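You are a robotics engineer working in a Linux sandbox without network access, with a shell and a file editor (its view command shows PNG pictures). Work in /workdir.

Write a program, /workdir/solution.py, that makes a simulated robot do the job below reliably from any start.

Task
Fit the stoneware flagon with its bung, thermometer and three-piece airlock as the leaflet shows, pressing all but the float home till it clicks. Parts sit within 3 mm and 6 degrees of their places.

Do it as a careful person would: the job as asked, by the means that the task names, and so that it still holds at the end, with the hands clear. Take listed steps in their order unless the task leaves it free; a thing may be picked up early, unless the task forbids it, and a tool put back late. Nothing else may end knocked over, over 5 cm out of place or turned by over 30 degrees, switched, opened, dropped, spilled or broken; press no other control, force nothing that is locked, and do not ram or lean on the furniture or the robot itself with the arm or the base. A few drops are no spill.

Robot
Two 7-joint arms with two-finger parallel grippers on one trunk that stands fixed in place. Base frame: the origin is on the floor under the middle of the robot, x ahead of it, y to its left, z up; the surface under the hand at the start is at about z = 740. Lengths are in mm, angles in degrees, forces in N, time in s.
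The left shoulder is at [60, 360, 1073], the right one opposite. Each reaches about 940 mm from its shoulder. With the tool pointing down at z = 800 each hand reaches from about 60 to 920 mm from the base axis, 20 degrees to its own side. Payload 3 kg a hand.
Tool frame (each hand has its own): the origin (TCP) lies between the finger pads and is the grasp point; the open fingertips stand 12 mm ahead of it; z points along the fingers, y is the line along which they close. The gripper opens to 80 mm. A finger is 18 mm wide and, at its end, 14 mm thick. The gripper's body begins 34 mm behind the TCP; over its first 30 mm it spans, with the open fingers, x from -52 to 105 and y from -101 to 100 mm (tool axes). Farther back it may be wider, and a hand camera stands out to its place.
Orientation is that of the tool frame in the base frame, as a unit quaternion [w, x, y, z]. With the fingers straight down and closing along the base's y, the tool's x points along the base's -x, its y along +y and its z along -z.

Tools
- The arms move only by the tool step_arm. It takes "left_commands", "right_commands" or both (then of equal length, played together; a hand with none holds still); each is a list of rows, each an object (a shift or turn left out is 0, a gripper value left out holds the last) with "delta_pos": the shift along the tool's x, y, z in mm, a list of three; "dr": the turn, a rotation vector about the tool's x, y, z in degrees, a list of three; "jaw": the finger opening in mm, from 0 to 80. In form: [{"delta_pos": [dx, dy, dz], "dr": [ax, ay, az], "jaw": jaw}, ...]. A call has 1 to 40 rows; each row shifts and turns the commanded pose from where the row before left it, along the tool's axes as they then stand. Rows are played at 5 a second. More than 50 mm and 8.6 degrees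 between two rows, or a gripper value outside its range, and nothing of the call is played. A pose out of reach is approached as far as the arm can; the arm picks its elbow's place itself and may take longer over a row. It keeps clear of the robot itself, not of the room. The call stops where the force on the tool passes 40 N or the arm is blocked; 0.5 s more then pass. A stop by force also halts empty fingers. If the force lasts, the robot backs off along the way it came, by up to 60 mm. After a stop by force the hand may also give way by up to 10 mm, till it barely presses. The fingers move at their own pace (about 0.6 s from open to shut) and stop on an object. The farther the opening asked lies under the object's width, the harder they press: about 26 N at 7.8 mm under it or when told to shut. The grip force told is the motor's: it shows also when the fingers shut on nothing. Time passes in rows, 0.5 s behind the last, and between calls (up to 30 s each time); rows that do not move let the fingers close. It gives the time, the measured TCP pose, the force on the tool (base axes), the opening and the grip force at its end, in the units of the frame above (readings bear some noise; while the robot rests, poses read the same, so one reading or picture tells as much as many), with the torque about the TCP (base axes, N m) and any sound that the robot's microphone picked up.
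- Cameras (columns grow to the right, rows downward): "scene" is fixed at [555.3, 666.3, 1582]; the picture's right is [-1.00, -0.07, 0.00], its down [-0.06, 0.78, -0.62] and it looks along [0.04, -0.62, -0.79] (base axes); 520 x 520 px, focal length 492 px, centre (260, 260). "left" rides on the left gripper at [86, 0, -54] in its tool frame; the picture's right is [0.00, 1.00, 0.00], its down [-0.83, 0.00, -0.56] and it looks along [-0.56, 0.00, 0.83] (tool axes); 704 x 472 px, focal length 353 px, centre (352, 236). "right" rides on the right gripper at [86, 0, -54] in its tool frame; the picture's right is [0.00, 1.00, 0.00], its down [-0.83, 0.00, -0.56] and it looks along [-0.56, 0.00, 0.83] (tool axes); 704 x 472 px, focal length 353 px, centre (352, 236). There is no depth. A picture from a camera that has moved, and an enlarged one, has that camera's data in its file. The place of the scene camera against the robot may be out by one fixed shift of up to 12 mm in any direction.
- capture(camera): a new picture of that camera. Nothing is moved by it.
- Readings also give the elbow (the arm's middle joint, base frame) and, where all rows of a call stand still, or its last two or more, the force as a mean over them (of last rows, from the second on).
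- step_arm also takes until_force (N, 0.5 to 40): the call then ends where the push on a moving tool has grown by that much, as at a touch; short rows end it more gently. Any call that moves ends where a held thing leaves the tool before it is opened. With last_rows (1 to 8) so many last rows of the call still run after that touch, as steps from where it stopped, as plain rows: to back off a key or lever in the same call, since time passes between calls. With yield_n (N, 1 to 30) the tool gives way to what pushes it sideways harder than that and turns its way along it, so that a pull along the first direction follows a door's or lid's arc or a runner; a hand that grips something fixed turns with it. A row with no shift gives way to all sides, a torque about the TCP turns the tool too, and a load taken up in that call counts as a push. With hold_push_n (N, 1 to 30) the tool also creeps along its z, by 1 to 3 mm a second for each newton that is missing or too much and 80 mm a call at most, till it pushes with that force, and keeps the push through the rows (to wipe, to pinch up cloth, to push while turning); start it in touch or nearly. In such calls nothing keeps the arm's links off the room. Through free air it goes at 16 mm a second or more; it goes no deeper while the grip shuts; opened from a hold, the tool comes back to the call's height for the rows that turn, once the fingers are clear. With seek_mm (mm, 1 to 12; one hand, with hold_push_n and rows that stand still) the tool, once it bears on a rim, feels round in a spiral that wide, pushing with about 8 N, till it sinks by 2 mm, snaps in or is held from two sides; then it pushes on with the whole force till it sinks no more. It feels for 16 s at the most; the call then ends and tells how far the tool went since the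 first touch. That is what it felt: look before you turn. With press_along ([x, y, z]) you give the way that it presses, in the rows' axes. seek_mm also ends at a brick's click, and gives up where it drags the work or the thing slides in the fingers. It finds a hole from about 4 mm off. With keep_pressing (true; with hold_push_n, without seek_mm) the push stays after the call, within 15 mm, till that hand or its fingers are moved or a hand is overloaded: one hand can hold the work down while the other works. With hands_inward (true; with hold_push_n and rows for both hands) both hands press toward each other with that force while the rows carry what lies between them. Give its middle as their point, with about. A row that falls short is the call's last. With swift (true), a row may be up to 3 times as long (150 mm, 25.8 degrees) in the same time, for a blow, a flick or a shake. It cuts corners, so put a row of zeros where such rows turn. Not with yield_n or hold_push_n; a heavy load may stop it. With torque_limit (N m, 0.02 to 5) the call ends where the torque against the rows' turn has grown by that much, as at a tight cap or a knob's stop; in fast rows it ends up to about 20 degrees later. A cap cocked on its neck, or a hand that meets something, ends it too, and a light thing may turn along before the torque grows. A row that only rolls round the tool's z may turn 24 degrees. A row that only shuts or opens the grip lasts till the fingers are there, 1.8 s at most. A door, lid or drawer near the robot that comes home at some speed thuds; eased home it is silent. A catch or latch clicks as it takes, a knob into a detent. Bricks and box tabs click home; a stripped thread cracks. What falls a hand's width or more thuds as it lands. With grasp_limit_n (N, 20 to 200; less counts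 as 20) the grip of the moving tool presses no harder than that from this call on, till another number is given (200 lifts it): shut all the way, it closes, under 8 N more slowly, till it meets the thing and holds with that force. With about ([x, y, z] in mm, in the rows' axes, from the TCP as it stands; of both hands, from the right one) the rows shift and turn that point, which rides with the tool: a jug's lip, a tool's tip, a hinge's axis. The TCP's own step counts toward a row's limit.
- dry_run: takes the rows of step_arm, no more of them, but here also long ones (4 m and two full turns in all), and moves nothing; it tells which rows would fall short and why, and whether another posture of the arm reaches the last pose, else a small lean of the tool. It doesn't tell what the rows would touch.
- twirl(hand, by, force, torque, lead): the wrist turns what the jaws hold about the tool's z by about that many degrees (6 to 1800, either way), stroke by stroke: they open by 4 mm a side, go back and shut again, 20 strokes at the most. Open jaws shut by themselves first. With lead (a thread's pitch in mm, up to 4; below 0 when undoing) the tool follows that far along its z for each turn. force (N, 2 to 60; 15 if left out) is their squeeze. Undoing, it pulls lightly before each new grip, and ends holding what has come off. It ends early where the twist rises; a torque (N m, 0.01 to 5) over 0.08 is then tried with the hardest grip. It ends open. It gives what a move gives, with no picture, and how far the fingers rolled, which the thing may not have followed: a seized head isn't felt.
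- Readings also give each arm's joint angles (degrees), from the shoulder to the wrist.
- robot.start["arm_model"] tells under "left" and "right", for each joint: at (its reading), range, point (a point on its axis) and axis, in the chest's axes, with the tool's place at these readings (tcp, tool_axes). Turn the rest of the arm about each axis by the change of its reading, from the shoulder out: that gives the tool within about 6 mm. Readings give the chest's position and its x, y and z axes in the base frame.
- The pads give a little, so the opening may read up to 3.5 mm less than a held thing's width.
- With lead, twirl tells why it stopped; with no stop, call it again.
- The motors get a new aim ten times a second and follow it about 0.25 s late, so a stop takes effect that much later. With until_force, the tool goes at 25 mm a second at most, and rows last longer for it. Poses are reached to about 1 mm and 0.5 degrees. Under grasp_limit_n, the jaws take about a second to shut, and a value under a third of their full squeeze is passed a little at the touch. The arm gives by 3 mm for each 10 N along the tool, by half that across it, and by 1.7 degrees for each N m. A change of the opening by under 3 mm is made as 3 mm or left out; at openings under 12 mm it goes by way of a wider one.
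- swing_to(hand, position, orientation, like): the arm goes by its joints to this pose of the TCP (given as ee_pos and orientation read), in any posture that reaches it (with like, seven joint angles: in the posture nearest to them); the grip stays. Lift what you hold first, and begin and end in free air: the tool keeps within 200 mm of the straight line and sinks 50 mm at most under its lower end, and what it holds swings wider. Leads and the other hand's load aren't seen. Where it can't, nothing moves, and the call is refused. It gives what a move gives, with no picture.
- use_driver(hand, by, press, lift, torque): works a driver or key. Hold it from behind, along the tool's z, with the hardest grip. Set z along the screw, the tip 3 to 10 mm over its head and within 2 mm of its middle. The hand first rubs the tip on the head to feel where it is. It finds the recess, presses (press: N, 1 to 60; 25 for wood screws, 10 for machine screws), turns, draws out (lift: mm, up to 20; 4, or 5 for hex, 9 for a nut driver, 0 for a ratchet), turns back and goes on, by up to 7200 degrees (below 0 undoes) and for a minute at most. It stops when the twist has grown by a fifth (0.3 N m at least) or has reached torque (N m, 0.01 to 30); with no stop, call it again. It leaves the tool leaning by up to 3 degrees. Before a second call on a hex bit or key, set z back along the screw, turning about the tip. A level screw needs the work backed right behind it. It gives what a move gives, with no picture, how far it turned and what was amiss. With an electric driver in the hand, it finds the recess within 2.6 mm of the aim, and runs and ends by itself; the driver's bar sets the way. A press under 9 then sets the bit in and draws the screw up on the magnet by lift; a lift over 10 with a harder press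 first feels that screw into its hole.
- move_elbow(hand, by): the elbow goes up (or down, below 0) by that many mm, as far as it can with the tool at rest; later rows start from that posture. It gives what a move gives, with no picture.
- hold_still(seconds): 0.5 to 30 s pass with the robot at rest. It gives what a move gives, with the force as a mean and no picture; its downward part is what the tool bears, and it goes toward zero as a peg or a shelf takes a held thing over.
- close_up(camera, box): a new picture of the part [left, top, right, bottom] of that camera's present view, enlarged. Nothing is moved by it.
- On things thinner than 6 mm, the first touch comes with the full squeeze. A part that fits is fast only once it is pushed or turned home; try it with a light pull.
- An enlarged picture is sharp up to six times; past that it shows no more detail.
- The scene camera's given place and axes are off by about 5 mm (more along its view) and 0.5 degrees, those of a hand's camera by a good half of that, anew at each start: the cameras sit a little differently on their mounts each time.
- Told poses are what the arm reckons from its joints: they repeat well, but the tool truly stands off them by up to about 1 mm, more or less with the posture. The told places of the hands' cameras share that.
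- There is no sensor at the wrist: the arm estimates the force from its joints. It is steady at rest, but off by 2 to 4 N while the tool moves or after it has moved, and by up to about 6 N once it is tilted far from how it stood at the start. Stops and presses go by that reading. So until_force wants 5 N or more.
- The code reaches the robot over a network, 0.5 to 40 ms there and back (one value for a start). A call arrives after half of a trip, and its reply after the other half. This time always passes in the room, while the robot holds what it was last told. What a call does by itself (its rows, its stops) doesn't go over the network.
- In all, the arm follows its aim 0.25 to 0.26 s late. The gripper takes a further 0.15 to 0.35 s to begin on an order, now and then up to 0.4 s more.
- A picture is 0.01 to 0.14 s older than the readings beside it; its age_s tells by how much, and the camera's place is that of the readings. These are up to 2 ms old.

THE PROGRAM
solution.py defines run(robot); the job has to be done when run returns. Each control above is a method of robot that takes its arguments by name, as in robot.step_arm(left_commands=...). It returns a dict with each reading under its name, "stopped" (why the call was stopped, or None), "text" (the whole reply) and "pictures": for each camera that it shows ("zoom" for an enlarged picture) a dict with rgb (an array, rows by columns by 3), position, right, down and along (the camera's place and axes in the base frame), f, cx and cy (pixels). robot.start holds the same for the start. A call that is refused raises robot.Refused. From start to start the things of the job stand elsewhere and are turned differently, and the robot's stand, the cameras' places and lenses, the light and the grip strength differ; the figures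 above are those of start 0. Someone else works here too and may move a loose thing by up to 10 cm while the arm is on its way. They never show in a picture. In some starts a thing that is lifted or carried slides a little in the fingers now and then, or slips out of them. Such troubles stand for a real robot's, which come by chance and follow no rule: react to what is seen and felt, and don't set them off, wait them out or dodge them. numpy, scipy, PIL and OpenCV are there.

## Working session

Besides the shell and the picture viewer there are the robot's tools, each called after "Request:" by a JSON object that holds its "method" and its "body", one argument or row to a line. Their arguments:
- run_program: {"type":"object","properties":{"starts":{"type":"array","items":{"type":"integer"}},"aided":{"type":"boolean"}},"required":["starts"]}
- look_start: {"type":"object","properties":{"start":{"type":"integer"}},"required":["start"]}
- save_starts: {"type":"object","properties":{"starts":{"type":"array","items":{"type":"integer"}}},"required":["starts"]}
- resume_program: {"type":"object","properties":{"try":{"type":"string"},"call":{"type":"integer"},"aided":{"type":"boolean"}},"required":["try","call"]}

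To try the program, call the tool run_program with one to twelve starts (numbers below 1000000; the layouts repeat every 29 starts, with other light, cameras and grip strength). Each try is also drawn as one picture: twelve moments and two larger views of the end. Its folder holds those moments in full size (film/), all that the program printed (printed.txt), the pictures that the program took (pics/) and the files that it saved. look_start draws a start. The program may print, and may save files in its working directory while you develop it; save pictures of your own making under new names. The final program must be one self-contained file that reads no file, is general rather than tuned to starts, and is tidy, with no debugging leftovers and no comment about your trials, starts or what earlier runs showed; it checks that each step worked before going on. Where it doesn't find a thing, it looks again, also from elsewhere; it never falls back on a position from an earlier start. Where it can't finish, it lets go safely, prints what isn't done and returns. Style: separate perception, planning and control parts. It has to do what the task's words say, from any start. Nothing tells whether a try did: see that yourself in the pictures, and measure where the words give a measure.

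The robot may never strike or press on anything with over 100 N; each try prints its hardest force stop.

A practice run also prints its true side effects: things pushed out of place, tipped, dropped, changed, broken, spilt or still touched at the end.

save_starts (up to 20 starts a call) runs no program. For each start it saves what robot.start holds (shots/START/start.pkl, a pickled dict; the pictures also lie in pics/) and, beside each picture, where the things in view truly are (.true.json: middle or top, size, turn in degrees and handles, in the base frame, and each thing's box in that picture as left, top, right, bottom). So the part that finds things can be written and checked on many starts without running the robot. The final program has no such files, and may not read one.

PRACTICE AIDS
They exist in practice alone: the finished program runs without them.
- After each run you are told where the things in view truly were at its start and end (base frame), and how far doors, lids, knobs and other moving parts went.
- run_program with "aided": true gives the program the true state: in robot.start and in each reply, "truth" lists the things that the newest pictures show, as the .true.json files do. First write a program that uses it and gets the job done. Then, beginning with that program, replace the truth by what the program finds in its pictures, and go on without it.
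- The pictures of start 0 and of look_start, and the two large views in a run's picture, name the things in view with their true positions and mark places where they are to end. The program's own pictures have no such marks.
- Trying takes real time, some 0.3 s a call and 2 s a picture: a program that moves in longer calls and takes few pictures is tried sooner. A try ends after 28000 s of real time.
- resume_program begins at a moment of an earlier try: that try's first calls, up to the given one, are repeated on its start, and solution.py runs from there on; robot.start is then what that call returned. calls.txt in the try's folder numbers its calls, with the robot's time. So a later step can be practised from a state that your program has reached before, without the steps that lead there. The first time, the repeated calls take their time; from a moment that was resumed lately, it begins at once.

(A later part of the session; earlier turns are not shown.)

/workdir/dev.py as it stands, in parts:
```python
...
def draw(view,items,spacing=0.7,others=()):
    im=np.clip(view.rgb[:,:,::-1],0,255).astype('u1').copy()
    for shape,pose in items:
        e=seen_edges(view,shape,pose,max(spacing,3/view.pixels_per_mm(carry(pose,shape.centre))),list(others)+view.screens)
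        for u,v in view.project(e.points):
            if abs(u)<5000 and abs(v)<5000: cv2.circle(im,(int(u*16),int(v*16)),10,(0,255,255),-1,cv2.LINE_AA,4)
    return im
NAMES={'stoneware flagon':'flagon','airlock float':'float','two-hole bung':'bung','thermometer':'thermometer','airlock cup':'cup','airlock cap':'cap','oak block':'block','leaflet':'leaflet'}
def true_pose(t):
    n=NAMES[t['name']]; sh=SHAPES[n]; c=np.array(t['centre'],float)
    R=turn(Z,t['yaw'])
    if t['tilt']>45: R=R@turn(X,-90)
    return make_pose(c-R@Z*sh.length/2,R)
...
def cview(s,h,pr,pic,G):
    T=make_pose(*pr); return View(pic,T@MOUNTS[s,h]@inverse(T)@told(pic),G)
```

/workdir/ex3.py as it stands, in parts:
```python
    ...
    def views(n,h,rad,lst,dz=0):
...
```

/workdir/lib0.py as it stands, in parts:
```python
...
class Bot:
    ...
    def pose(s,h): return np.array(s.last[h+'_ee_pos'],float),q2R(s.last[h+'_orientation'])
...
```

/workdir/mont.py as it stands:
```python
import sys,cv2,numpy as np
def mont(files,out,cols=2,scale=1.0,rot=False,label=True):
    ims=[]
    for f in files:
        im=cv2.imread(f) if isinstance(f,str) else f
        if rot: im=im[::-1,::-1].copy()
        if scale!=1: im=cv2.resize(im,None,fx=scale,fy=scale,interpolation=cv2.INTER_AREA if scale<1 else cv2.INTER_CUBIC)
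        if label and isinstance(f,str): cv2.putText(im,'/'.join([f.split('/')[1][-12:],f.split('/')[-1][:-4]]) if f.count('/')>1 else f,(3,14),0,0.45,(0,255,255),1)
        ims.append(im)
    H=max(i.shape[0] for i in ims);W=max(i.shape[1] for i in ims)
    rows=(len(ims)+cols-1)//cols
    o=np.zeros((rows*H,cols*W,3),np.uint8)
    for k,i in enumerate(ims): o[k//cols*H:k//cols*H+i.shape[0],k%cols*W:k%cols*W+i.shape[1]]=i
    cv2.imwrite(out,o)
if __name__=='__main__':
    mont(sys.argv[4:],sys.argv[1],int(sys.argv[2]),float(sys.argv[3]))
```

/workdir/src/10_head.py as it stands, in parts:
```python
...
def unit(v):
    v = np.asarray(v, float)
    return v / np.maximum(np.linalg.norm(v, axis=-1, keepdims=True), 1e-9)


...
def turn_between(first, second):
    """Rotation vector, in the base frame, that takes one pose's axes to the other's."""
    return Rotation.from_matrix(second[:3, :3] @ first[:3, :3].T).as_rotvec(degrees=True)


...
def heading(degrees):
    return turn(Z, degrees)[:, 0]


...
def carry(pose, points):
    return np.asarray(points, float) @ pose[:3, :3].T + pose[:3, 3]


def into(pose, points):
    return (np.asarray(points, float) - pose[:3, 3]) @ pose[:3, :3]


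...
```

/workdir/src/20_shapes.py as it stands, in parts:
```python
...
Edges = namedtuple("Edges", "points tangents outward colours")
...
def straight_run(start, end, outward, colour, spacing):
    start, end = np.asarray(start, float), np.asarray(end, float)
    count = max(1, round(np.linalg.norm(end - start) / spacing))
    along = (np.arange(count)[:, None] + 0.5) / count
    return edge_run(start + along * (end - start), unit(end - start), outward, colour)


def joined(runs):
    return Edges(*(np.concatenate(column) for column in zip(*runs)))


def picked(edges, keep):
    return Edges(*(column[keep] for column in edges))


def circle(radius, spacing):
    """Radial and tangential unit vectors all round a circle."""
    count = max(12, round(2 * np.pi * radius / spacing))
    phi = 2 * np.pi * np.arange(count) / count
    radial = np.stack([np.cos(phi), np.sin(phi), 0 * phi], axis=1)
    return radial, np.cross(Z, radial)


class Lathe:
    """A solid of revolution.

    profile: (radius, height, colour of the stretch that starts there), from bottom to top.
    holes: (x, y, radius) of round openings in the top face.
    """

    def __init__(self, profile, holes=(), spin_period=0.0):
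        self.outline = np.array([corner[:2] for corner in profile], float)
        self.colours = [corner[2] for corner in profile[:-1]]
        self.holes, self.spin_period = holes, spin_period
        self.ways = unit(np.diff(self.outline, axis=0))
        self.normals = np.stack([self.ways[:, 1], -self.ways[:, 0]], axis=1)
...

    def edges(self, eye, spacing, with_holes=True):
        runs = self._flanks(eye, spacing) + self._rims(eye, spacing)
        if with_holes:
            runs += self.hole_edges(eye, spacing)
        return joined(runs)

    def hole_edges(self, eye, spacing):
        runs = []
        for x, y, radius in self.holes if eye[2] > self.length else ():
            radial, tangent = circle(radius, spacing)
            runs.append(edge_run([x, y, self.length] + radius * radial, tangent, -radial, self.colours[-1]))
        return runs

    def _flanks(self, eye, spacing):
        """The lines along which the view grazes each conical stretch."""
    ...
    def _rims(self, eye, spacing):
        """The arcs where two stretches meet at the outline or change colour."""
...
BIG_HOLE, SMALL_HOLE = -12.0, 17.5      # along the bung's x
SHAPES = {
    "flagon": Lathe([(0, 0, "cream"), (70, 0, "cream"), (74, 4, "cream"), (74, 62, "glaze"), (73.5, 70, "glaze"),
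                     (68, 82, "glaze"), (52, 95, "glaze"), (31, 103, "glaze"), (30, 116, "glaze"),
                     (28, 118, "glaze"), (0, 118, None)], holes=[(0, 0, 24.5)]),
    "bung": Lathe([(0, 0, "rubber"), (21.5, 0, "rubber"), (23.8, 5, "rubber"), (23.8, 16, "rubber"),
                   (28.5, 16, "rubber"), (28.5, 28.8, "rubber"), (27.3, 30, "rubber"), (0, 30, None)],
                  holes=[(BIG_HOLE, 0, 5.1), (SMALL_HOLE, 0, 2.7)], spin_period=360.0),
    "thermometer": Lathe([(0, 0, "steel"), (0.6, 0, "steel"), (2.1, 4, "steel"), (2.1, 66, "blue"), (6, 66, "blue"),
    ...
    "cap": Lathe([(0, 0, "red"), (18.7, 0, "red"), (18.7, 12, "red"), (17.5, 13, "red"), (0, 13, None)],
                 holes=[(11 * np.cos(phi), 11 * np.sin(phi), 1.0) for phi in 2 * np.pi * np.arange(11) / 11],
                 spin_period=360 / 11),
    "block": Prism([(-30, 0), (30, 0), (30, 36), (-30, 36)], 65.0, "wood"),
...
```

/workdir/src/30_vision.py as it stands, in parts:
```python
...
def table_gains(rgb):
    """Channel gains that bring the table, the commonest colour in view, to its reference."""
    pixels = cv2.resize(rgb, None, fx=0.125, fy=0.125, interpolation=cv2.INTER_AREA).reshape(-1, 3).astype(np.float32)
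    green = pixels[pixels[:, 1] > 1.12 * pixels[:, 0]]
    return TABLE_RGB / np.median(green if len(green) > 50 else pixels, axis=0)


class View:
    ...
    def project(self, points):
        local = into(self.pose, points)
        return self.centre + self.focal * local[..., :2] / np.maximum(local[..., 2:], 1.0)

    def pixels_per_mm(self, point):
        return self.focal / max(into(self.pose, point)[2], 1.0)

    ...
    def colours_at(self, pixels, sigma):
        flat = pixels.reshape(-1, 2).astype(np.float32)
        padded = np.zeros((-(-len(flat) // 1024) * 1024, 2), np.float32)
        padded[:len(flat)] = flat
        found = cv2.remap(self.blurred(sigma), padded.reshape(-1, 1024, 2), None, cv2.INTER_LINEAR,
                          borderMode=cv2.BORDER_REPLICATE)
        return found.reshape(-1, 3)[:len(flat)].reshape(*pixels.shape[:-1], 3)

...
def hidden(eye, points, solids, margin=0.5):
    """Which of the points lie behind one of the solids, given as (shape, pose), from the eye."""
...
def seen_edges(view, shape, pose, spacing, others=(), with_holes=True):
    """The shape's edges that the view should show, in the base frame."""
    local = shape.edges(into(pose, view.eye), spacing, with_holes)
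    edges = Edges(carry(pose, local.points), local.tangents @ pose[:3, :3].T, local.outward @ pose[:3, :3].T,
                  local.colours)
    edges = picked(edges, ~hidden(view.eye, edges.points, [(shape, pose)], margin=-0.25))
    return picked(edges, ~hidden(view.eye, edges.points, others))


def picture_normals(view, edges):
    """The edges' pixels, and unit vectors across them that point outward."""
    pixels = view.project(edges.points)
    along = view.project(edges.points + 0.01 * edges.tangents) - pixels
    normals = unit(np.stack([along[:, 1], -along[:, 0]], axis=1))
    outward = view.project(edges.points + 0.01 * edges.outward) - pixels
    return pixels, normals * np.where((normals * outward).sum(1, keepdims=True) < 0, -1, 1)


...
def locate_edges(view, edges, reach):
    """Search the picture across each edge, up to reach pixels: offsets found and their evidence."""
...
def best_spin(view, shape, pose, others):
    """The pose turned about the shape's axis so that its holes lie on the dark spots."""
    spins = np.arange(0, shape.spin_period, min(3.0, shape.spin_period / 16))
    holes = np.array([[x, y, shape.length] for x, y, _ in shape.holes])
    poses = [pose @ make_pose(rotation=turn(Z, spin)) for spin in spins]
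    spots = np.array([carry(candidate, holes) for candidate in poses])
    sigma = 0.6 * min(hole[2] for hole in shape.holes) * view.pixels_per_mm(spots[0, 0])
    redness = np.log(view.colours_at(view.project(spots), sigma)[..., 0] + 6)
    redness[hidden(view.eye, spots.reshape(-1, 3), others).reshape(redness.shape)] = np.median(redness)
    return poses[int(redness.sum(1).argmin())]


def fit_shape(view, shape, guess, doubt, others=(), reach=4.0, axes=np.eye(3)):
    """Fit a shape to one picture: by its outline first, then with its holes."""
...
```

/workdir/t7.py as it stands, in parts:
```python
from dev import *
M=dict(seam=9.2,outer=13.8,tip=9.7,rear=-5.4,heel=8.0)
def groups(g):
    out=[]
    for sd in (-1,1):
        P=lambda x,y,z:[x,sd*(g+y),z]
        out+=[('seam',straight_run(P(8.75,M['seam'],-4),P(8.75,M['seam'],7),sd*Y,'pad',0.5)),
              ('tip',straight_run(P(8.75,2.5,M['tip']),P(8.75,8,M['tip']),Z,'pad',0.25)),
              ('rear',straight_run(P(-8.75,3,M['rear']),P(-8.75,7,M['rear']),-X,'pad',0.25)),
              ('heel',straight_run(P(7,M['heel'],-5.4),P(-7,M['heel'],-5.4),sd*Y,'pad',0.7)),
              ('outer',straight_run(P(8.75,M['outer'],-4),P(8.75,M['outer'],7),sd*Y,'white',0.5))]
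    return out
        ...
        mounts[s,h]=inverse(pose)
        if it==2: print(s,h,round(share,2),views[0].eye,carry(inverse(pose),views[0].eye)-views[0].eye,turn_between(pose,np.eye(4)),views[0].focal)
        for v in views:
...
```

View /workdir/v/b.png

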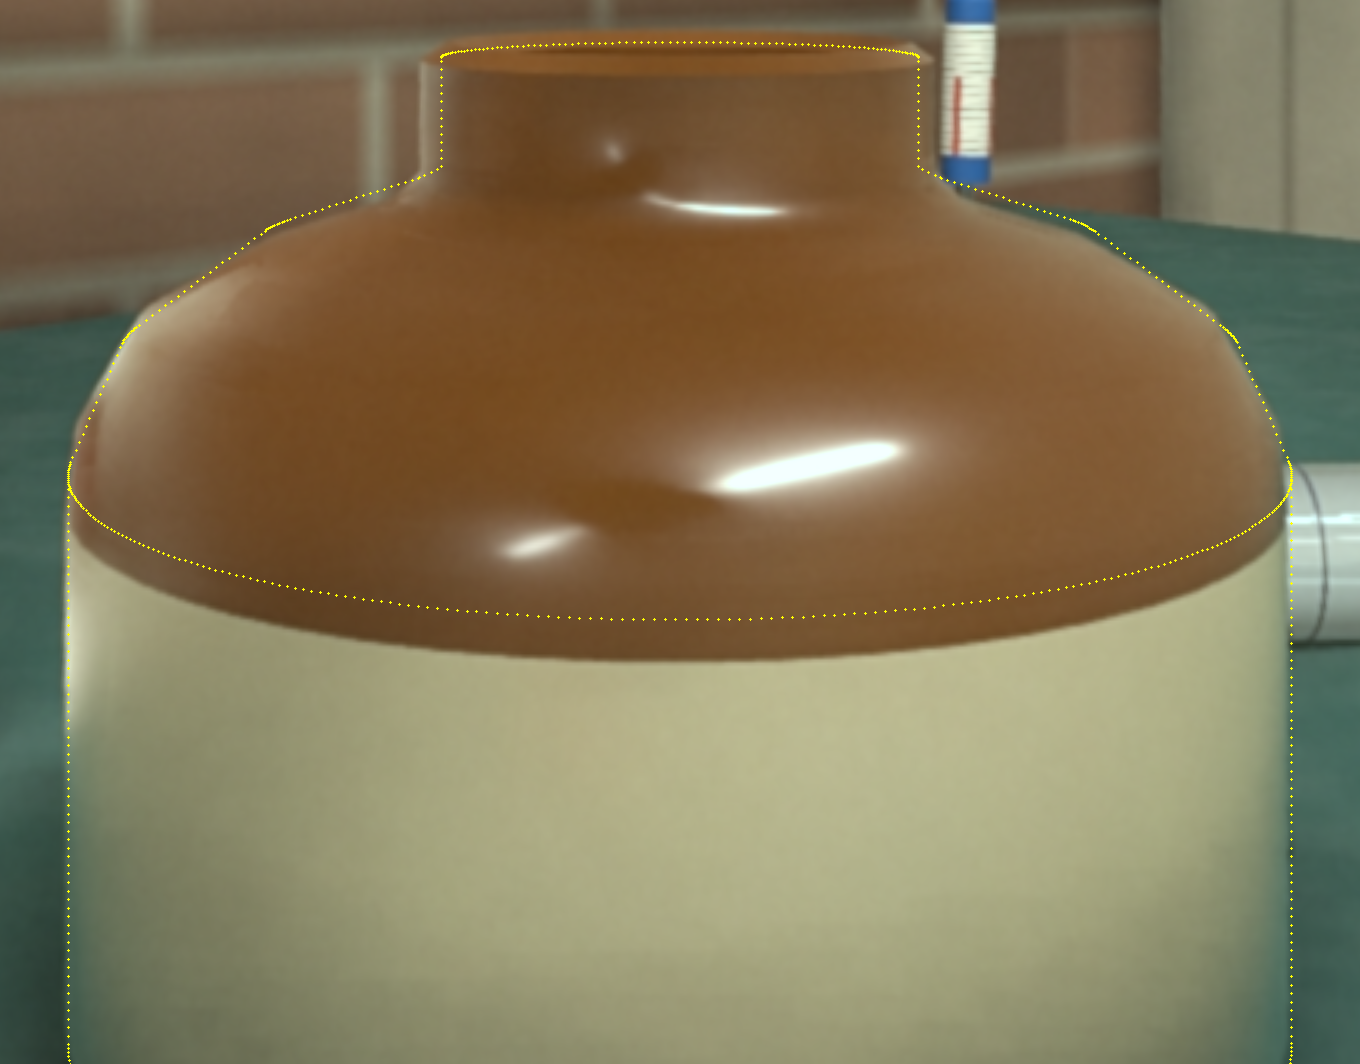

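```bash
cd /workdir; python3 - <<'E'
import re
s=open('src/20_shapes.py').read()
a=s.index('    "flagon": Lathe'); b=s.index('    "bung": Lathe')
s=s[:a]+'''    "flagon": Lathe([(0, 0, "cream"), (70, 0, "cream"), (74, 4, "cream"), (74, 66, "glaze"), (74, 74, "glaze"),
                     (66, 87, "glaze"), (50, 96, "glaze"), (32, 102, "glaze"), (32, 118, "glaze"), (0, 118, None)],
                    holes=[(0, 0, 114.5, 26.4)]),
'''+s[b:]
s=s.replace('holes=[(BIG_HOLE, 0, 5.1), (SMALL_HOLE, 0, 2.7)]','holes=[(BIG_HOLE, 0, 30, 5.1), (SMALL_HOLE, 0, 30, 2.6)]')
s=s.replace('''holes=[(11 * np.cos(phi), 11 * np.sin(phi), 1.0) for phi in 2 * np.pi * np.arange(11) / 11],
                 spin_period=360 / 11)''','''holes=[(*10.8 * heading(30 * k)[:2], 13, 0.9) for k in range(12)], spin_period=30.0)''')
s=s.replace('holes: (x, y, radius) of round openings in the top face.','holes: (x, y, z, radius) of round openings that face up.')
s=s.replace('for x, y, radius in self.holes if','for *middle, radius in self.holes if').replace('[x, y, self.length] + radius * radial','middle + radius * radial')
open('src/20_shapes.py','w').write(s)
s=open('src/30_vision.py').read()
s=s.replace('holes = np.array([[x, y, shape.length] for x, y, _ in shape.holes])','holes = np.array(shape.holes)[:, :3]').replace('min(hole[2] for','min(hole[3] for')
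open('src/30_vision.py','w').write(s)
E
cat > t9.py <<'E'
from dev import *
ims=[];res={}
for s in range(6):
    D=pickle.load(open(f'runs/013_start{s}/data.pkl','rb'))
    G={h:table_gains(p['rgb']) for h,_,p in D['survey']}
    for n,h,pr,pic,t in D['look']:
        v=cview(s,h,pr,pic,G[h]); sh=SHAPES[NAMES[n]]; g=true_pose(t); t0=time.time()
        others=[(SHAPES['block'],true_pose(D['truth']['oak block']))] if 'therm' in n else []
        tl=(.01,.01,20) if 'cup' not in n else (.01,.01,5)
        if 'therm' in n: tl=(3,3,.01)
        p,q=fit_shape(v,sh,g,(5,5,5)+tl,others)
        e=carry(p,sh.centre)-carry(g,sh.centre)
        print(s,n,h,round(q,2),e,'tool',e@pr[1],turn_between(g,p),round(time.time()-t0,2))
        res.setdefault(n,[]).append(e@pr[1])
        if s in(1,): ims.append(draw(v,[(sh,p)],others=others))
for n,e in res.items(): print(n,np.median(e,0),np.std(e,0))
mont(ims,'v/a.png',3,0.9)
E
python3 t9.py
```

```text
0 two-hole bung left 0.9 [0.84 0.05 0.  ] tool [-0.84  0.06  0.  ] [0.   0.   0.43] 0.06
0 two-hole bung left 0.92 [-0.29  0.08 -0.72] tool [ 0.09 -0.29  0.72] [0.   0.   0.52] 0.05
0 airlock cap left 0.72 [-0.87  0.89  1.94] tool [ 1.24  0.03 -1.94] [ 0.    0.   -0.01] 0.06
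0 stoneware flagon left 0.46 [ 5.11  0.11 -6.81] tool [-5.14  0.18  6.79] [-0.  0. -0.] 0.04
0 stoneware flagon left 0.46 [-0.14 -5.6  -9.05] tool [-5.55 -0.21  9.08] [-0.  0. -0.] 0.04
0 stoneware flagon right 0.53 [ 0.77  1.09 -0.09] tool [-1.26 -0.12  0.42] [-0.  0.  0.] 0.04
0 thermometer right 0.77 [-0.5   0.41  4.05] tool [ 0.32  0.54 -4.05] [ 2.53 -1.38 -0.  ] 0.05
0 airlock cup right 0.92 [ 0.52  1.27 -0.2 ] tool [-1.36  0.19  0.2 ] [ 0.   -0.   -0.32] 0.05
0 airlock float right 1.0 [ 0.54 -0.05 -0.03] tool [-0.54 -0.05  0.04] [ 0. -0. -0.] 0.04
1 two-hole bung left 0.93 [-0.13  0.25 -0.87] tool [0.13 0.25 0.87] [ 0.    0.   -0.22] 0.06
1 two-hole bung left 0.92 [ 0.4  -0.92  1.11] tool [-0.92  0.39 -1.11] [ 0.    0.   -0.45] 0.06
1 airlock cap left 0.79 [-1.21 -0.5   3.94] tool [ 0.5  -1.2  -3.94] [ 0.    0.   -0.13] 0.06
1 stoneware flagon left 0.55 [ 3.92  0.73 -7.06] tool [-3.91  0.76  7.07] [ 0. -0.  0.] 0.04
1 stoneware flagon left 0.49 [ 0.17 -4.47 -5.2 ] tool [-4.47  0.15  5.2 ] [-0.  0. -0.] 0.04
1 stoneware flagon right 0.59 [0.58 0.67 1.75] tool [-1.3  -0.18 -1.46] [-0.    0.    0.01] 0.04
1 thermometer right 0.73 [-0.26 -0.31  3.62] tool [ 0.36 -0.2  -3.62] [ 2.25 -0.4  -0.  ] 0.05
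1 airlock cup right 0.8 [0.66 0.74 0.03] tool [-0.97 -0.2  -0.03] [-0.    0.    0.16] 0.05
1 airlock float right 1.0 [0.86 0.1  0.91] tool [-0.86  0.1  -0.91] [ 0. -0. -0.] 0.04
2 two-hole bung left 0.92 [ 0.82 -0.05 -0.45] tool [-0.82 -0.05  0.45] [ 0.    0.   -0.05] 0.06
2 two-hole bung left 0.89 [-0.19 -1.28 -0.73] tool [-1.28 -0.2   0.73] [0.   0.   0.04] 0.05
2 airlock cap left 0.78 [0.75 0.23 1.97] tool [-0.35  0.7  -1.97] [ 0.    0.   -0.21] 0.05
2 stoneware flagon left 0.45 [ 1.64  0.04 -3.78] tool [-1.62  0.06  3.79] [ 0. -0.  0.] 0.04
2 stoneware flagon left 0.27 [ 0.07 -5.07 -7.97] tool [-5.07  0.08  7.97] [-0.  0. -0.] 0.04
2 stoneware flagon right 0.61 [-0.1   1.23 -0.95] tool [-0.73  0.71  1.18] [-0. -0.  0.] 0.04
2 thermometer right 0.72 [-1.06  0.4   2.93] tool [ 0.86  0.71 -2.94] [ 2.2   0.35 -0.  ] 0.04
2 airlock cup right 0.84 [-0.39  1.18 -0.98] tool [-0.83  0.92  0.98] [-0.    0.    0.54] 0.05
2 airlock float right 1.0 [ 0.61 -0.2  -0.82] tool [-0.48 -0.43  0.82] [ 0. -0.  0.] 0.04
3 two-hole bung left 0.95 [ 0.48  0.1  -0.35] tool [-0.48  0.1   0.35] [0.   0.   0.82] 0.05
3 two-hole bung left 0.94 [ 0.05 -0.16 -0.12] tool [-0.16  0.05  0.12] [0.   0.   0.57] 0.06
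3 airlock cap left 0.84 [-0.69  0.28  1.58] tool [ 0.69 -0.29 -1.58] [0.   0.   0.67] 0.06
3 stoneware flagon left 0.43 [ 5.46  0.18 -7.42] tool [-5.46  0.11  7.43] [-0. -0. -0.] 0.04
3 stoneware flagon left 0.26 [-0.06 -3.91 -7.89] tool [-3.91 -0.08  7.89] [-0.  0. -0.] 0.04
3 stoneware flagon right 0.49 [ 0.63  0.23 -1.83] tool [-0.02 -0.43  1.9 ] [ 0. -0. -0.] 0.04
3 thermometer right 0.73 [-2.25 -1.12  6.64] tool [ 2.49 -0.29 -6.64] [2.25 0.07 0.  ] 0.04
3 airlock cup right 0.86 [ 0.97  0.4  -1.1 ] tool [-0.83 -0.64  1.09] [-0.   -0.   -0.07] 0.05
3 airlock float right 1.0 [-0.68  0.44 -1.06] tool [0.57 0.56 1.06] [0. 0. 0.] 0.04
4 two-hole bung left 0.91 [ 1.25 -0.06 -0.38] tool [-1.25 -0.06  0.38] [ 0.    0.   -0.34] 0.05
4 two-hole bung left 0.92 [ 0.07 -0.55 -0.36] tool [-0.55  0.07  0.36] [ 0.    0.   -0.17] 0.05
4 airlock cap left 0.79 [-1.82  1.19  3.98] tool [ 1.92 -1.   -3.99] [0.   0.   0.21] 0.05
4 stoneware flagon left 0.34 [ 4.12 -0.3  -7.13] tool [-4.16 -0.29  7.11] [-0.  0.  0.] 0.04
4 stoneware flagon left 0.35 [-0.15 -4.49 -6.11] tool [-4.49 -0.14  6.11] [-0.  0.  0.] 0.04
4 stoneware flagon right 0.51 [1.55 1.79 0.29] tool [-2.32 -0.45  0.32] [ 0.  0. -0.] 0.04
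4 thermometer right 0.67 [0.76 0.08 3.63] tool [-0.76 -0.2  -3.63] [ 2.8  -1.27 -0.  ] 0.04
4 airlock cup right 0.95 [ 0.93  1.49 -0.56] tool [-1.75 -0.05  0.57] [ 0.   -0.    0.82] 0.04
4 airlock float right 1.0 [ 2.69  0.57 -0.44] tool [-2.71  0.41  0.45] [ 0. -0. -0.] 0.04
5 two-hole bung left 0.93 [-0.12 -1.2  -0.75] tool [ 0.12 -1.2   0.75] [0.   0.   0.31] 0.05
5 two-hole bung left 0.93 [-0.58 -1.1  -0.38] tool [-1.1  -0.58  0.38] [ 0.  0. -0.] 0.06
5 airlock cap left 0.82 [-1.44 -0.23  1.83] tool [ 0.86 -1.18 -1.83] [0.   0.   0.39] 0.06
5 stoneware flagon left 0.51 [ 3.38 -0.33 -7.06] tool [-3.37 -0.28  7.06] [ 0. -0.  0.] 0.04
5 stoneware flagon left 0.37 [-1.36 -4.64 -6.12] tool [-4.64 -1.36  6.12] [ 0. -0.  0.] 0.04
5 stoneware flagon right 0.6 [-0.53  0.56 -0.23] tool [-0.15  0.74  0.28] [-0.    0.    0.01] 0.04
5 thermometer right 0.73 [-0.79 -0.18  2.81] tool [ 0.81  0.08 -2.81] [ 1.93  0.74 -0.  ] 0.04
5 airlock cup right 0.94 [ 0.03  0.4  -0.52] tool [-0.36  0.18  0.52] [-0.   -0.   -0.33] 0.05
5 airlock float right 1.0 [-0.5   0.36 -0.18] tool [0.34 0.52 0.18] [ 0.  0. -0.] 0.04
two-hole bung [-0.68  0.    0.38] [0.51 0.4  0.5 ]
airlock cap [ 0.77 -0.64 -1.96] [0.69 0.7  1.01]
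stoneware flagon [-3.91 -0.1   6.11] [1.85 0.48 3.24]
thermometer [ 0.58 -0.06 -3.62] [0.97 0.39 1.28]
airlock cup [-0.9   0.07  0.54] [0.44 0.47 0.4 ]
airlock float [-0.51  0.26  0.31] [1.07 0.35 0.64]
```

View /workdir/v/a.png

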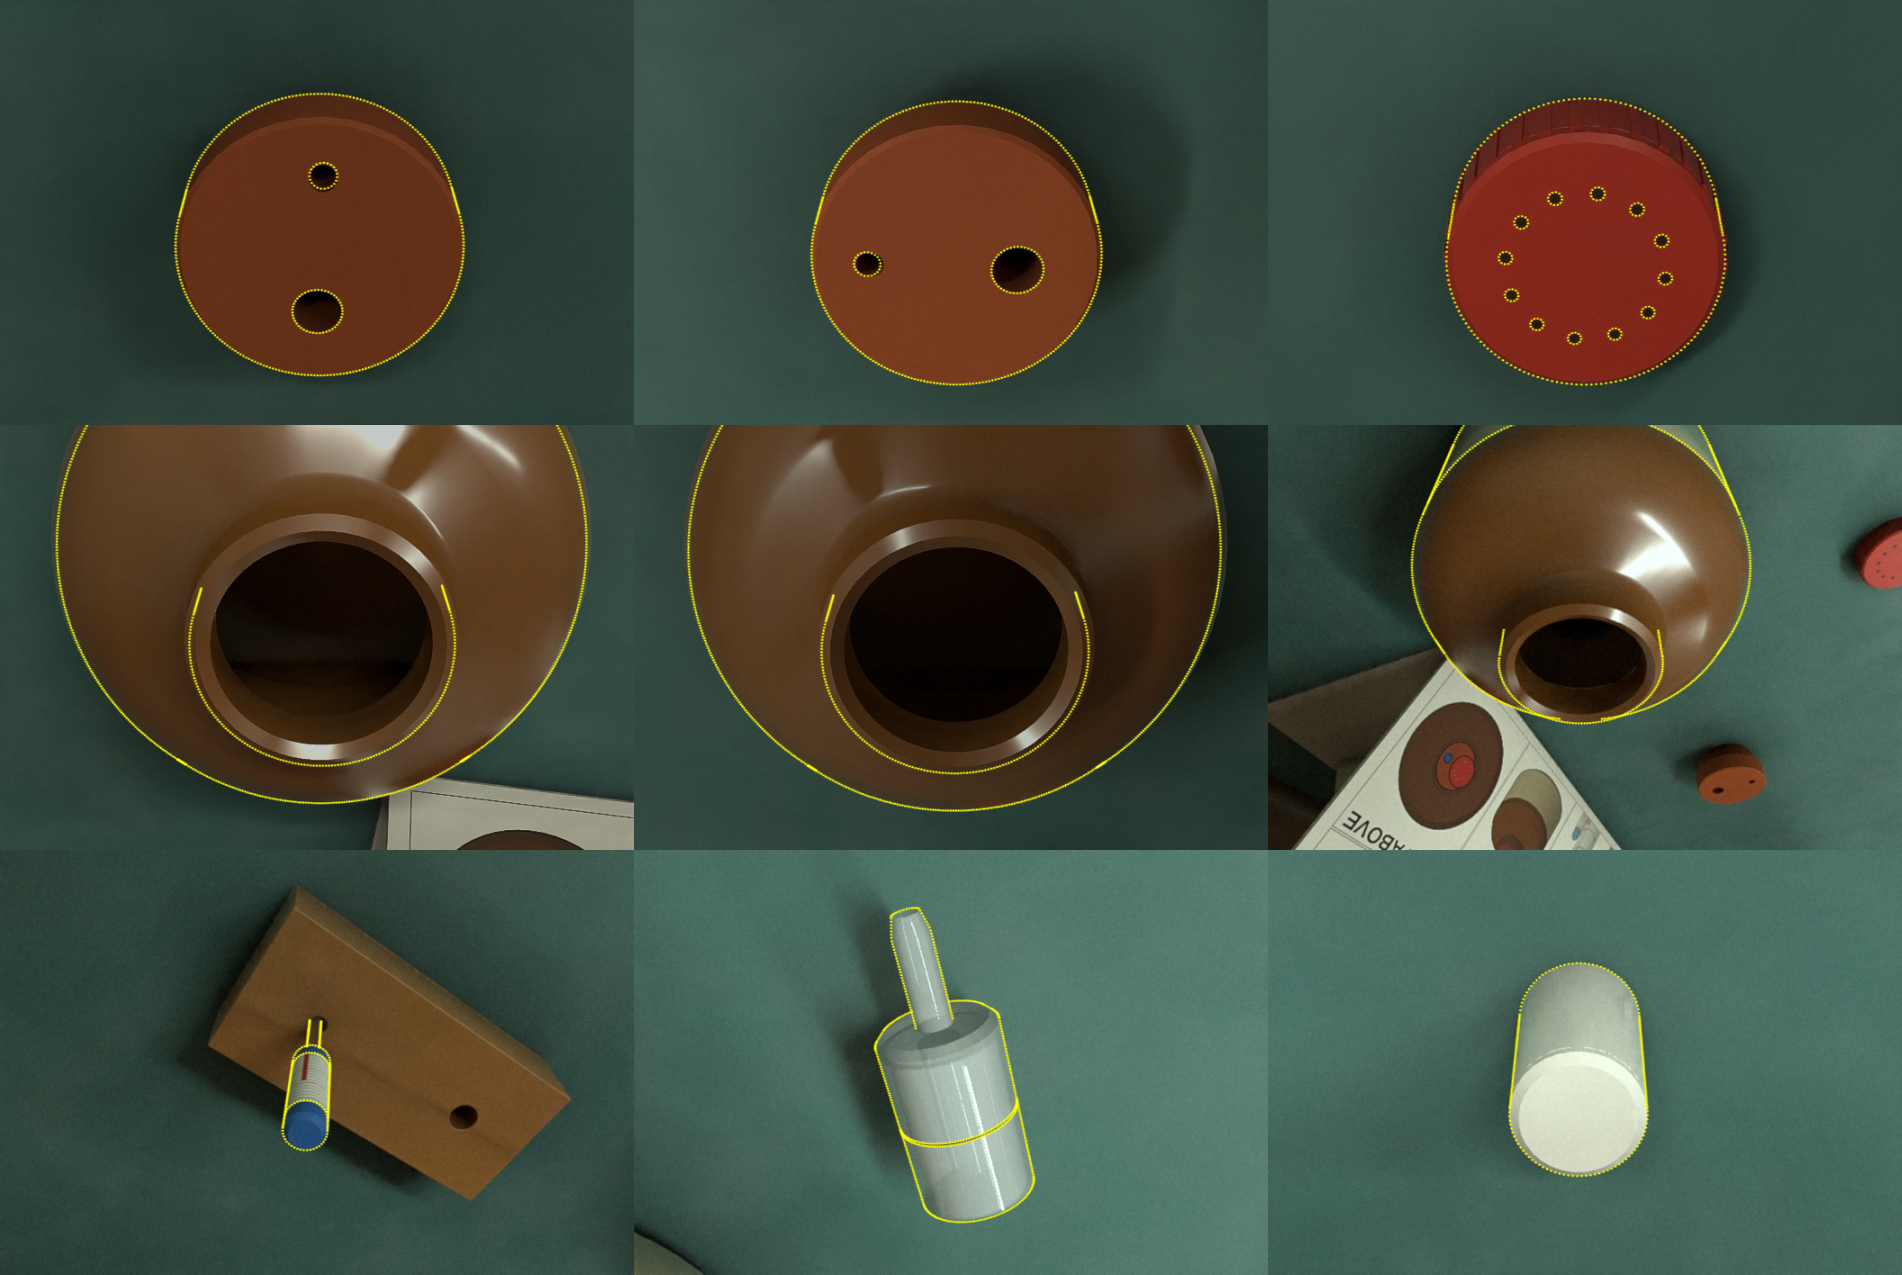

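```bash
cd /workdir; python3 - <<'E'
s=open('src/20_shapes.py').read()
s=s.replace('''    def edges(self, eye, spacing, with_holes=True):
        runs = self._flanks(eye, spacing) + self._rims(eye, spacing)
        if with_holes:
            runs += self.hole_edges(eye, spacing)
        return joined(runs)
''','''    def edges(self, eye, spacing):
        return joined(self._flanks(eye, spacing) + self._rims(eye, spacing))
''').replace('def edges(self, eye, spacing, with_holes=True):','def edges(self, eye, spacing):')
s=s.replace('''def circle(radius''','''def placed(edges, pose):
    return Edges(carry(pose, edges.points), edges.tangents @ pose[:3, :3].T, edges.outward @ pose[:3, :3].T,
                 edges.colours)


def circle(radius''')
open('src/20_shapes.py','w').write(s)
s=open('src/30_vision.py').read()
a=s.index('    local = shape.edges(into'); b=s.index('def picture_normals')
s=s[:a]+'''    eye = into(pose, view.eye)
    edges = shape.edges(eye, spacing)
    edges = picked(edges, ~hidden(eye, edges.points, [(shape, np.eye(4))], margin=-0.25))
    if with_holes and shape.holes:
        edges = joined([edges] + shape.hole_edges(eye, spacing / 2))
    edges = placed(edges, pose)
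    return picked(edges, ~hidden(view.eye, edges.points, others))


'''+s[b:]
open('src/30_vision.py','w').write(s)
s=open('t7.py').read()
s=s.replace("""              ('heel',straight_run(P(7,M['heel'],-5.4),P(-7,M['heel'],-5.4),sd*Y,'pad',0.7)),\n""","").replace("j//5","j//4").replace(",heel=8.0","").replace("seam=9.2,outer=13.8,tip=9.7,rear=-5.4","seam=9.2,outer=14,tip=9.63,rear=-5.33").replace("if it==2: print(s,h","if it==9: print(s,h")
open('t7.py','w').write(s)
E
python3 t7.py; python3 t9.py | tail -6
```

```text
{'seam': np.float64(9.206666666666665), 'outer': np.float64(14.021666666666667), 'tip': np.float64(9.634), 'rear': np.float64(-5.348333333333334)}
{'seam': np.float64(9.218333333333332), 'outer': np.float64(14.035), 'tip': np.float64(9.634), 'rear': np.float64(-5.359333333333334)}
seam {(10, 0): (0.08, 0.06), (10, 1): (0.06, 0.06), (25, 0): (0.01, 0.08), (25, 1): (0.02, 0.03), (40, 0): (-0.03, 0.06), (40, 1): (-0.07, 0.1)}
outer {(10, 0): (0.08, 0.09), (10, 1): (0.08, 0.08), (25, 0): (-0.01, 0.08), (25, 1): (0.01, 0.07), (40, 0): (-0.04, 0.05), (40, 1): (-0.04, 0.12)}
tip {(10, 0): (-0.0, 0.07), (10, 1): (-0.01, 0.03), (25, 0): (-0.01, 0.04), (25, 1): (-0.0, 0.07), (40, 0): (-0.01, 0.12), (40, 1): (0.02, 0.09)}
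rear {(10, 0): (-0.0, 0.2), (10, 1): (-0.01, 0.03), (25, 0): (0.0, 0.04), (25, 1): (0.02, 0.1), (40, 0): (0.02, 0.09), (40, 1): (0.01, 0.09)}
{'seam': np.float64(9.229999999999999), 'outer': np.float64(14.048333333333334), 'tip': np.float64(9.632), 'rear': np.float64(-5.366666666666667)}
two-hole bung [-0.46  0.02  0.29] [0.52 0.42 0.53]
airlock cap [ 1.   -0.73 -2.11] [0.72 0.78 1.03]
stoneware flagon [-3.29 -0.06  5.33] [1.61 0.54 2.88]
thermometer [ 0.78 -0.03 -3.71] [1.06 0.44 1.25]
airlock cup [-0.62  0.02  0.48] [0.53 0.52 0.4 ]
airlock float [-0.16  0.24  0.27] [1.22 0.24 0.65]
```

```bash
cd /workdir; sed -i 's/seam=9.2,outer=14,tip=9.63,rear=-5.33/seam=9.4,outer=14.23,tip=9.65,rear=-5.45/' t7.py; python3 t7.py | tail -5; python3 t9.py | tail -6
cat > t10.py <<'E'
from dev import *
import sys
# residuals by edge group, with the height held at the truth
def allviews():
    for s in range(6):
        D=pickle.load(open(f'runs/013_start{s}/data.pkl','rb'))
        G={h:table_gains(p['rgb']) for h,_,p in D['survey']}
        for n,h,pr,pic,t in D['look']: yield NAMES[n],cview(s,h,pr,pic,G[h]),t,D['truth']
        if s==0:
            for n,h,pr,pic in pickle.load(open('runs/004_start0/views.pkl','rb')): yield NAMES[n],cview(0,h,pr,pic,G[h]),D['truth'][n],D['truth']
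res={}
for n,v,t,T in allviews():
    if len(sys.argv)>1 and n not in sys.argv: continue
    sh=SHAPES[n]; g=true_pose(t)
    if n!='cup': g[2,3]=740 if n!='thermometer' else 744
    others=[(SHAPES['block'],true_pose(T['oak block']))] if 'therm' in n else []
    tl=(.01,.01,20) if 'cup' not in n else (.01,.01,5)
    if 'therm' in n: tl=(3,3,.01)
    p,q=fit_shape(v,sh,g,(5,5,.05)+tl,others)
    res.setdefault((n,'share'),[]).append(q)
    res.setdefault((n,'err'),[]).append(np.linalg.norm((carry(p,sh.centre)-t['centre'])[:2]))
    e=seen_edges(v,sh,p,0.5,others); sc=v.pixels_per_mm(carry(p,sh.centre))
    px,nr,f,ev=locate_edges(v,e,max(4,1.2*sc)); L=into(p,e.points); r=np.hypot(L[:,0],L[:,1]); ax=np.abs(e.tangents@p[:3,2])>.3
    for k in range(len(f)):
        if ev[k]<.2: continue
        hole=[i for i,hh in enumerate(sh.holes) if abs(np.linalg.norm(L[k]-hh[:3])-hh[3])<.01]
        if hole: key='hole%d'%min(hole[0],1)+(' far' if (e.outward[k]@(v.eye-e.points[k]))>0 else ' near')
        elif ax[k]: key='flank z%d'%sh.outline[np.searchsorted(sh.outline[:,1],L[k,2])-1,1]
        else: key='rim r%.1f z%.1f'%(r[k],L[k,2]+1e-6)
        res.setdefault((n,key),[]).append(f[k]/sc)
for k,x in sorted(res.items()): print(k,len(x),np.round(np.percentile(x,[25,50,75]),2))
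E
python3 t10.py
```

```text
seam {(10, 0): (0.0, 0.05), (10, 1): (-0.01, 0.04), (25, 0): (-0.01, 0.08), (25, 1): (0.02, 0.05), (40, 0): (0.01, 0.06), (40, 1): (-0.01, 0.05)}
outer {(10, 0): (-0.0, 0.08), (10, 1): (0.02, 0.06), (25, 0): (-0.02, 0.08), (25, 1): (0.05, 0.07), (40, 0): (-0.02, 0.05), (40, 1): (-0.01, 0.04)}
tip {(10, 0): (0.0, 0.06), (10, 1): (-0.01, 0.03), (25, 0): (-0.01, 0.04), (25, 1): (-0.0, 0.08), (40, 0): (-0.01, 0.13), (40, 1): (0.02, 0.08)}
rear {(10, 0): (-0.01, 0.2), (10, 1): (-0.01, 0.03), (25, 0): (0.0, 0.04), (25, 1): (0.02, 0.09), (40, 0): (0.02, 0.09), (40, 1): (0.01, 0.1)}
{'seam': np.float64(9.393333333333333), 'outer': np.float64(14.241666666666669), 'tip': np.float64(9.643999999999998), 'rear': np.float64(-5.466499999999999)}
two-hole bung [-0.13  0.03  0.01] [0.55 0.41 0.53]
airlock cap [ 1.35 -0.64 -2.41] [0.72 0.79 1.04]
stoneware flagon [-2.7  -0.05  5.13] [1.61 0.5  2.88]
thermometer [ 1.13  0.14 -4.05] [0.97 0.38 1.25]
airlock cup [-0.28  0.12  0.12] [0.42 0.5  0.4 ]
airlock float [ 0.15  0.26 -0.02] [1.08 0.43 0.67]
('bung', 'err') 17 [0.36 0.46 0.81]
('bung', 'flank z0') 74 [-0.6  -0.52 -0.33]
('bung', 'flank z16') 821 [-0.11 -0.04 -0.  ]
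('bung', 'flank z28') 12 [0.04 0.05 0.07]
('bung', 'flank z5') 11 [-0.57  0.28  0.39]
('bung', 'hole0 far') 1142 [-0.    0.02  0.05]
('bung', 'hole0 near') 1034 [-0.    0.01  0.03]
('bung', 'hole1 far') 564 [-0.34  0.07  0.29]
('bung', 'hole1 near') 541 [-0.39 -0.07  0.3 ]
('bung', 'rim r21.5 z0.0') 179 [-0.96 -0.7   0.25]
('bung', 'rim r23.8 z5.0') 85 [-0.26 -0.07  0.17]
('bung', 'rim r27.3 z30.0') 153 [-0.02  0.    0.03]
('bung', 'rim r28.5 z16.0') 2147 [-0.02  0.01  0.04]
('bung', 'rim r28.5 z28.8') 3610 [-0.06  0.01  0.07]
('bung', 'share') 17 [0.82 0.89 0.91]
('cap', 'err') 9 [0.57 1.06 1.46]
('cap', 'flank z0') 430 [0.18 0.34 0.59]
('cap', 'flank z12') 6 [0.1  0.13 0.16]
('cap', 'hole0 far') 100 [-0.06  0.01  0.17]
('cap', 'hole0 near') 107 [-0.06  0.02  0.16]
('cap', 'hole1 far') 1151 [-0.07  0.04  0.16]
('cap', 'hole1 near') 1126 [-0.09  0.03  0.16]
('cap', 'rim r17.5 z13.0') 78 [0.   0.02 0.06]
('cap', 'rim r18.7 z0.0') 724 [-0.45  0.1   0.31]
('cap', 'rim r18.7 z12.0') 1092 [0.04 0.16 0.3 ]
('cap', 'share') 9 [0.71 0.74 0.76]
('cup', 'err') 10 [0.33 0.62 0.93]
('cup', 'flank z0') 200 [-0.02  0.01  0.04]
('cup', 'flank z28') 108 [-0.04 -0.01  0.01]
('cup', 'flank z30') 920 [-0.    0.03  0.07]
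('cup', 'flank z5') 730 [0.04 0.07 0.09]
('cup', 'flank z53') 998 [-0.01  0.01  0.05]
('cup', 'rim r14.0 z28.0') 493 [-0.07 -0.03 -0.  ]
('cup', 'rim r16.0 z30.0') 269 [-0.07 -0.02  0.01]
('cup', 'rim r16.0 z53.1') 893 [-0.08 -0.04 -0.  ]
('cup', 'rim r16.0 z53.9') 885 [-0.05 -0.03  0.01]
('cup', 'rim r16.0 z78.0') 999 [-0.43 -0.28 -0.17]
('cup', 'rim r3.4 z0.0') 196 [-0.08 -0.02  0.06]
('cup', 'rim r4.7 z5.0') 15 [0.02 0.03 0.11]
('cup', 'rim r4.8 z5.0') 10 [0.02 0.03 0.06]
('cup', 'share') 10 [0.84 0.93 0.94]
('flagon', 'err') 23 [0.76 1.39 1.78]
('flagon', 'flank z0') 22 [-1.56 -1.47 -1.38]
('flagon', 'flank z102') 1376 [-0.73 -0.19  0.23]
('flagon', 'flank z4') 1682 [-0.02  0.04  0.18]
('flagon', 'flank z66') 219 [-1.   -0.72 -0.47]
('flagon', 'flank z74') 1184 [-0.39 -0.03  0.28]
('flagon', 'flank z87') 135 [-0.85 -0.31 -0.24]
('flagon', 'flank z96') 67 [-0.85 -0.77 -0.67]
('flagon', 'hole0 far') 6657 [-1.29 -0.52  0.37]
('flagon', 'hole0 near') 4673 [-0.43  0.43  1.25]
('flagon', 'rim r32.0 z118.0') 4059 [-0.81 -0.13  0.16]
('flagon', 'rim r50.0 z96.0') 52 [-0.76 -0.67 -0.55]
('flagon', 'rim r66.0 z87.0') 3693 [-0.81 -0.1   0.15]
('flagon', 'rim r70.0 z0.0') 154 [-2.15 -1.42 -1.34]
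('flagon', 'rim r74.0 z4.0') 244 [-1.17 -0.09 -0.02]
('flagon', 'rim r74.0 z66.0') 1509 [-1.08 -0.11  0.01]
('flagon', 'rim r74.0 z74.0') 4375 [-1.3  -0.84 -0.24]
('flagon', 'share') 23 [0.24 0.27 0.3 ]
('float', 'err') 9 [0.67 0.84 1.55]
('float', 'flank z0') 1314 [0.02 0.04 0.08]
('float', 'flank z36') 16 [-0.    0.02  0.06]
('float', 'rim r10.5 z0.0') 562 [-0.07 -0.02  0.01]
('float', 'rim r10.5 z36.5') 551 [-0.04 -0.01  0.03]
('float', 'rim r9.0 z38.0') 65 [0.01 0.02 0.03]
('float', 'share') 9 [1. 1. 1.]
('thermometer', 'err') 10 [0.39 0.55 0.76]
('thermometer', 'flank z105') 240 [-0.12 -0.02  0.08]
('thermometer', 'flank z111') 29 [-0.17 -0.11  0.03]
('thermometer', 'flank z4') 1003 [-0.01  0.06  0.18]
('thermometer', 'flank z66') 50 [-0.07 -0.04  0.01]
('thermometer', 'flank z72') 1246 [0.26 0.37 0.45]
('thermometer', 'rim r4.5 z113.0') 63 [-0.19  0.07  0.16]
('thermometer', 'rim r6.0 z105.0') 357 [-0.01  0.03  0.08]
('thermometer', 'rim r6.0 z111.0') 298 [-0.06  0.05  0.16]
('thermometer', 'rim r6.0 z66.0') 249 [-0.01  0.01  0.04]
('thermometer', 'rim r6.0 z72.0') 184 [0.04 0.12 0.54]
('thermometer', 'share') 10 [0.61 0.63 0.65]
```

```bash
cd /workdir; cat > t11.py <<'E'
from dev import *
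exec(open('t10.py').read().split('res={}')[0].split('import sys')[1])
V=[(n,v,t) for n,v,t,T in allviews() if n=='flagon']
d=[x for x in V if x[1].eye[2]>950]
# radial profiles of the mouth, unwarped on levels
ims=[]
for n,v,t in [V[3],V[5],V[0]]:
  for z in (858,854):
    c=np.array([636,-10,z]); e=v.eye-c; e[2]=0; e=unit(e); side=np.cross(Z,e)
    a,b=np.meshgrid(np.arange(-36,36,.125),np.arange(-36,36,.125))
    P=c+a[...,None]*side+b[...,None]*e
    im=np.clip(v.colours_at(v.project(P),.7)[:,:,::-1]*1.8,0,255).astype('u1').copy()
    for r in ((32,29) if z==858 else (26,)):
        for p in range(0,360,6): cv2.circle(im,(int(288+8*r*np.cos(np.radians(p))),int(288+8*r*np.sin(np.radians(p)))),1,(0,255,255),-1)
    ims.append(im)
mont(ims[::2]+ims[1::2],'v/a.png',3,1)
E
python3 t11.py; for x in 17.1 17.9; do sed -i "s/BIG_HOLE, SMALL_HOLE = -12.0, [0-9.]* /BIG_HOLE, SMALL_HOLE = -12.0, $x /" src/20_shapes.py; python3 t10.py bung | grep -E "hole|share"; done
```

```text
('bung', 'hole0 far') 1142 [-0.    0.02  0.05]
('bung', 'hole0 near') 1034 [-0.    0.01  0.04]
('bung', 'hole1 far') 563 [-0.21 -0.13 -0.02]
('bung', 'hole1 near') 542 [-0.13 -0.05  0.01]
('bung', 'share') 17 [0.86 0.96 0.97]
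('bung', 'hole0 far') 1142 [-0.    0.02  0.05]
('bung', 'hole0 near') 1034 [-0.01  0.01  0.03]
('bung', 'hole1 far') 564 [-0.35  0.21  0.59]
('bung', 'hole1 near') 541 [-0.63 -0.02  0.63]
('bung', 'share') 17 [0.81 0.88 0.89]
```

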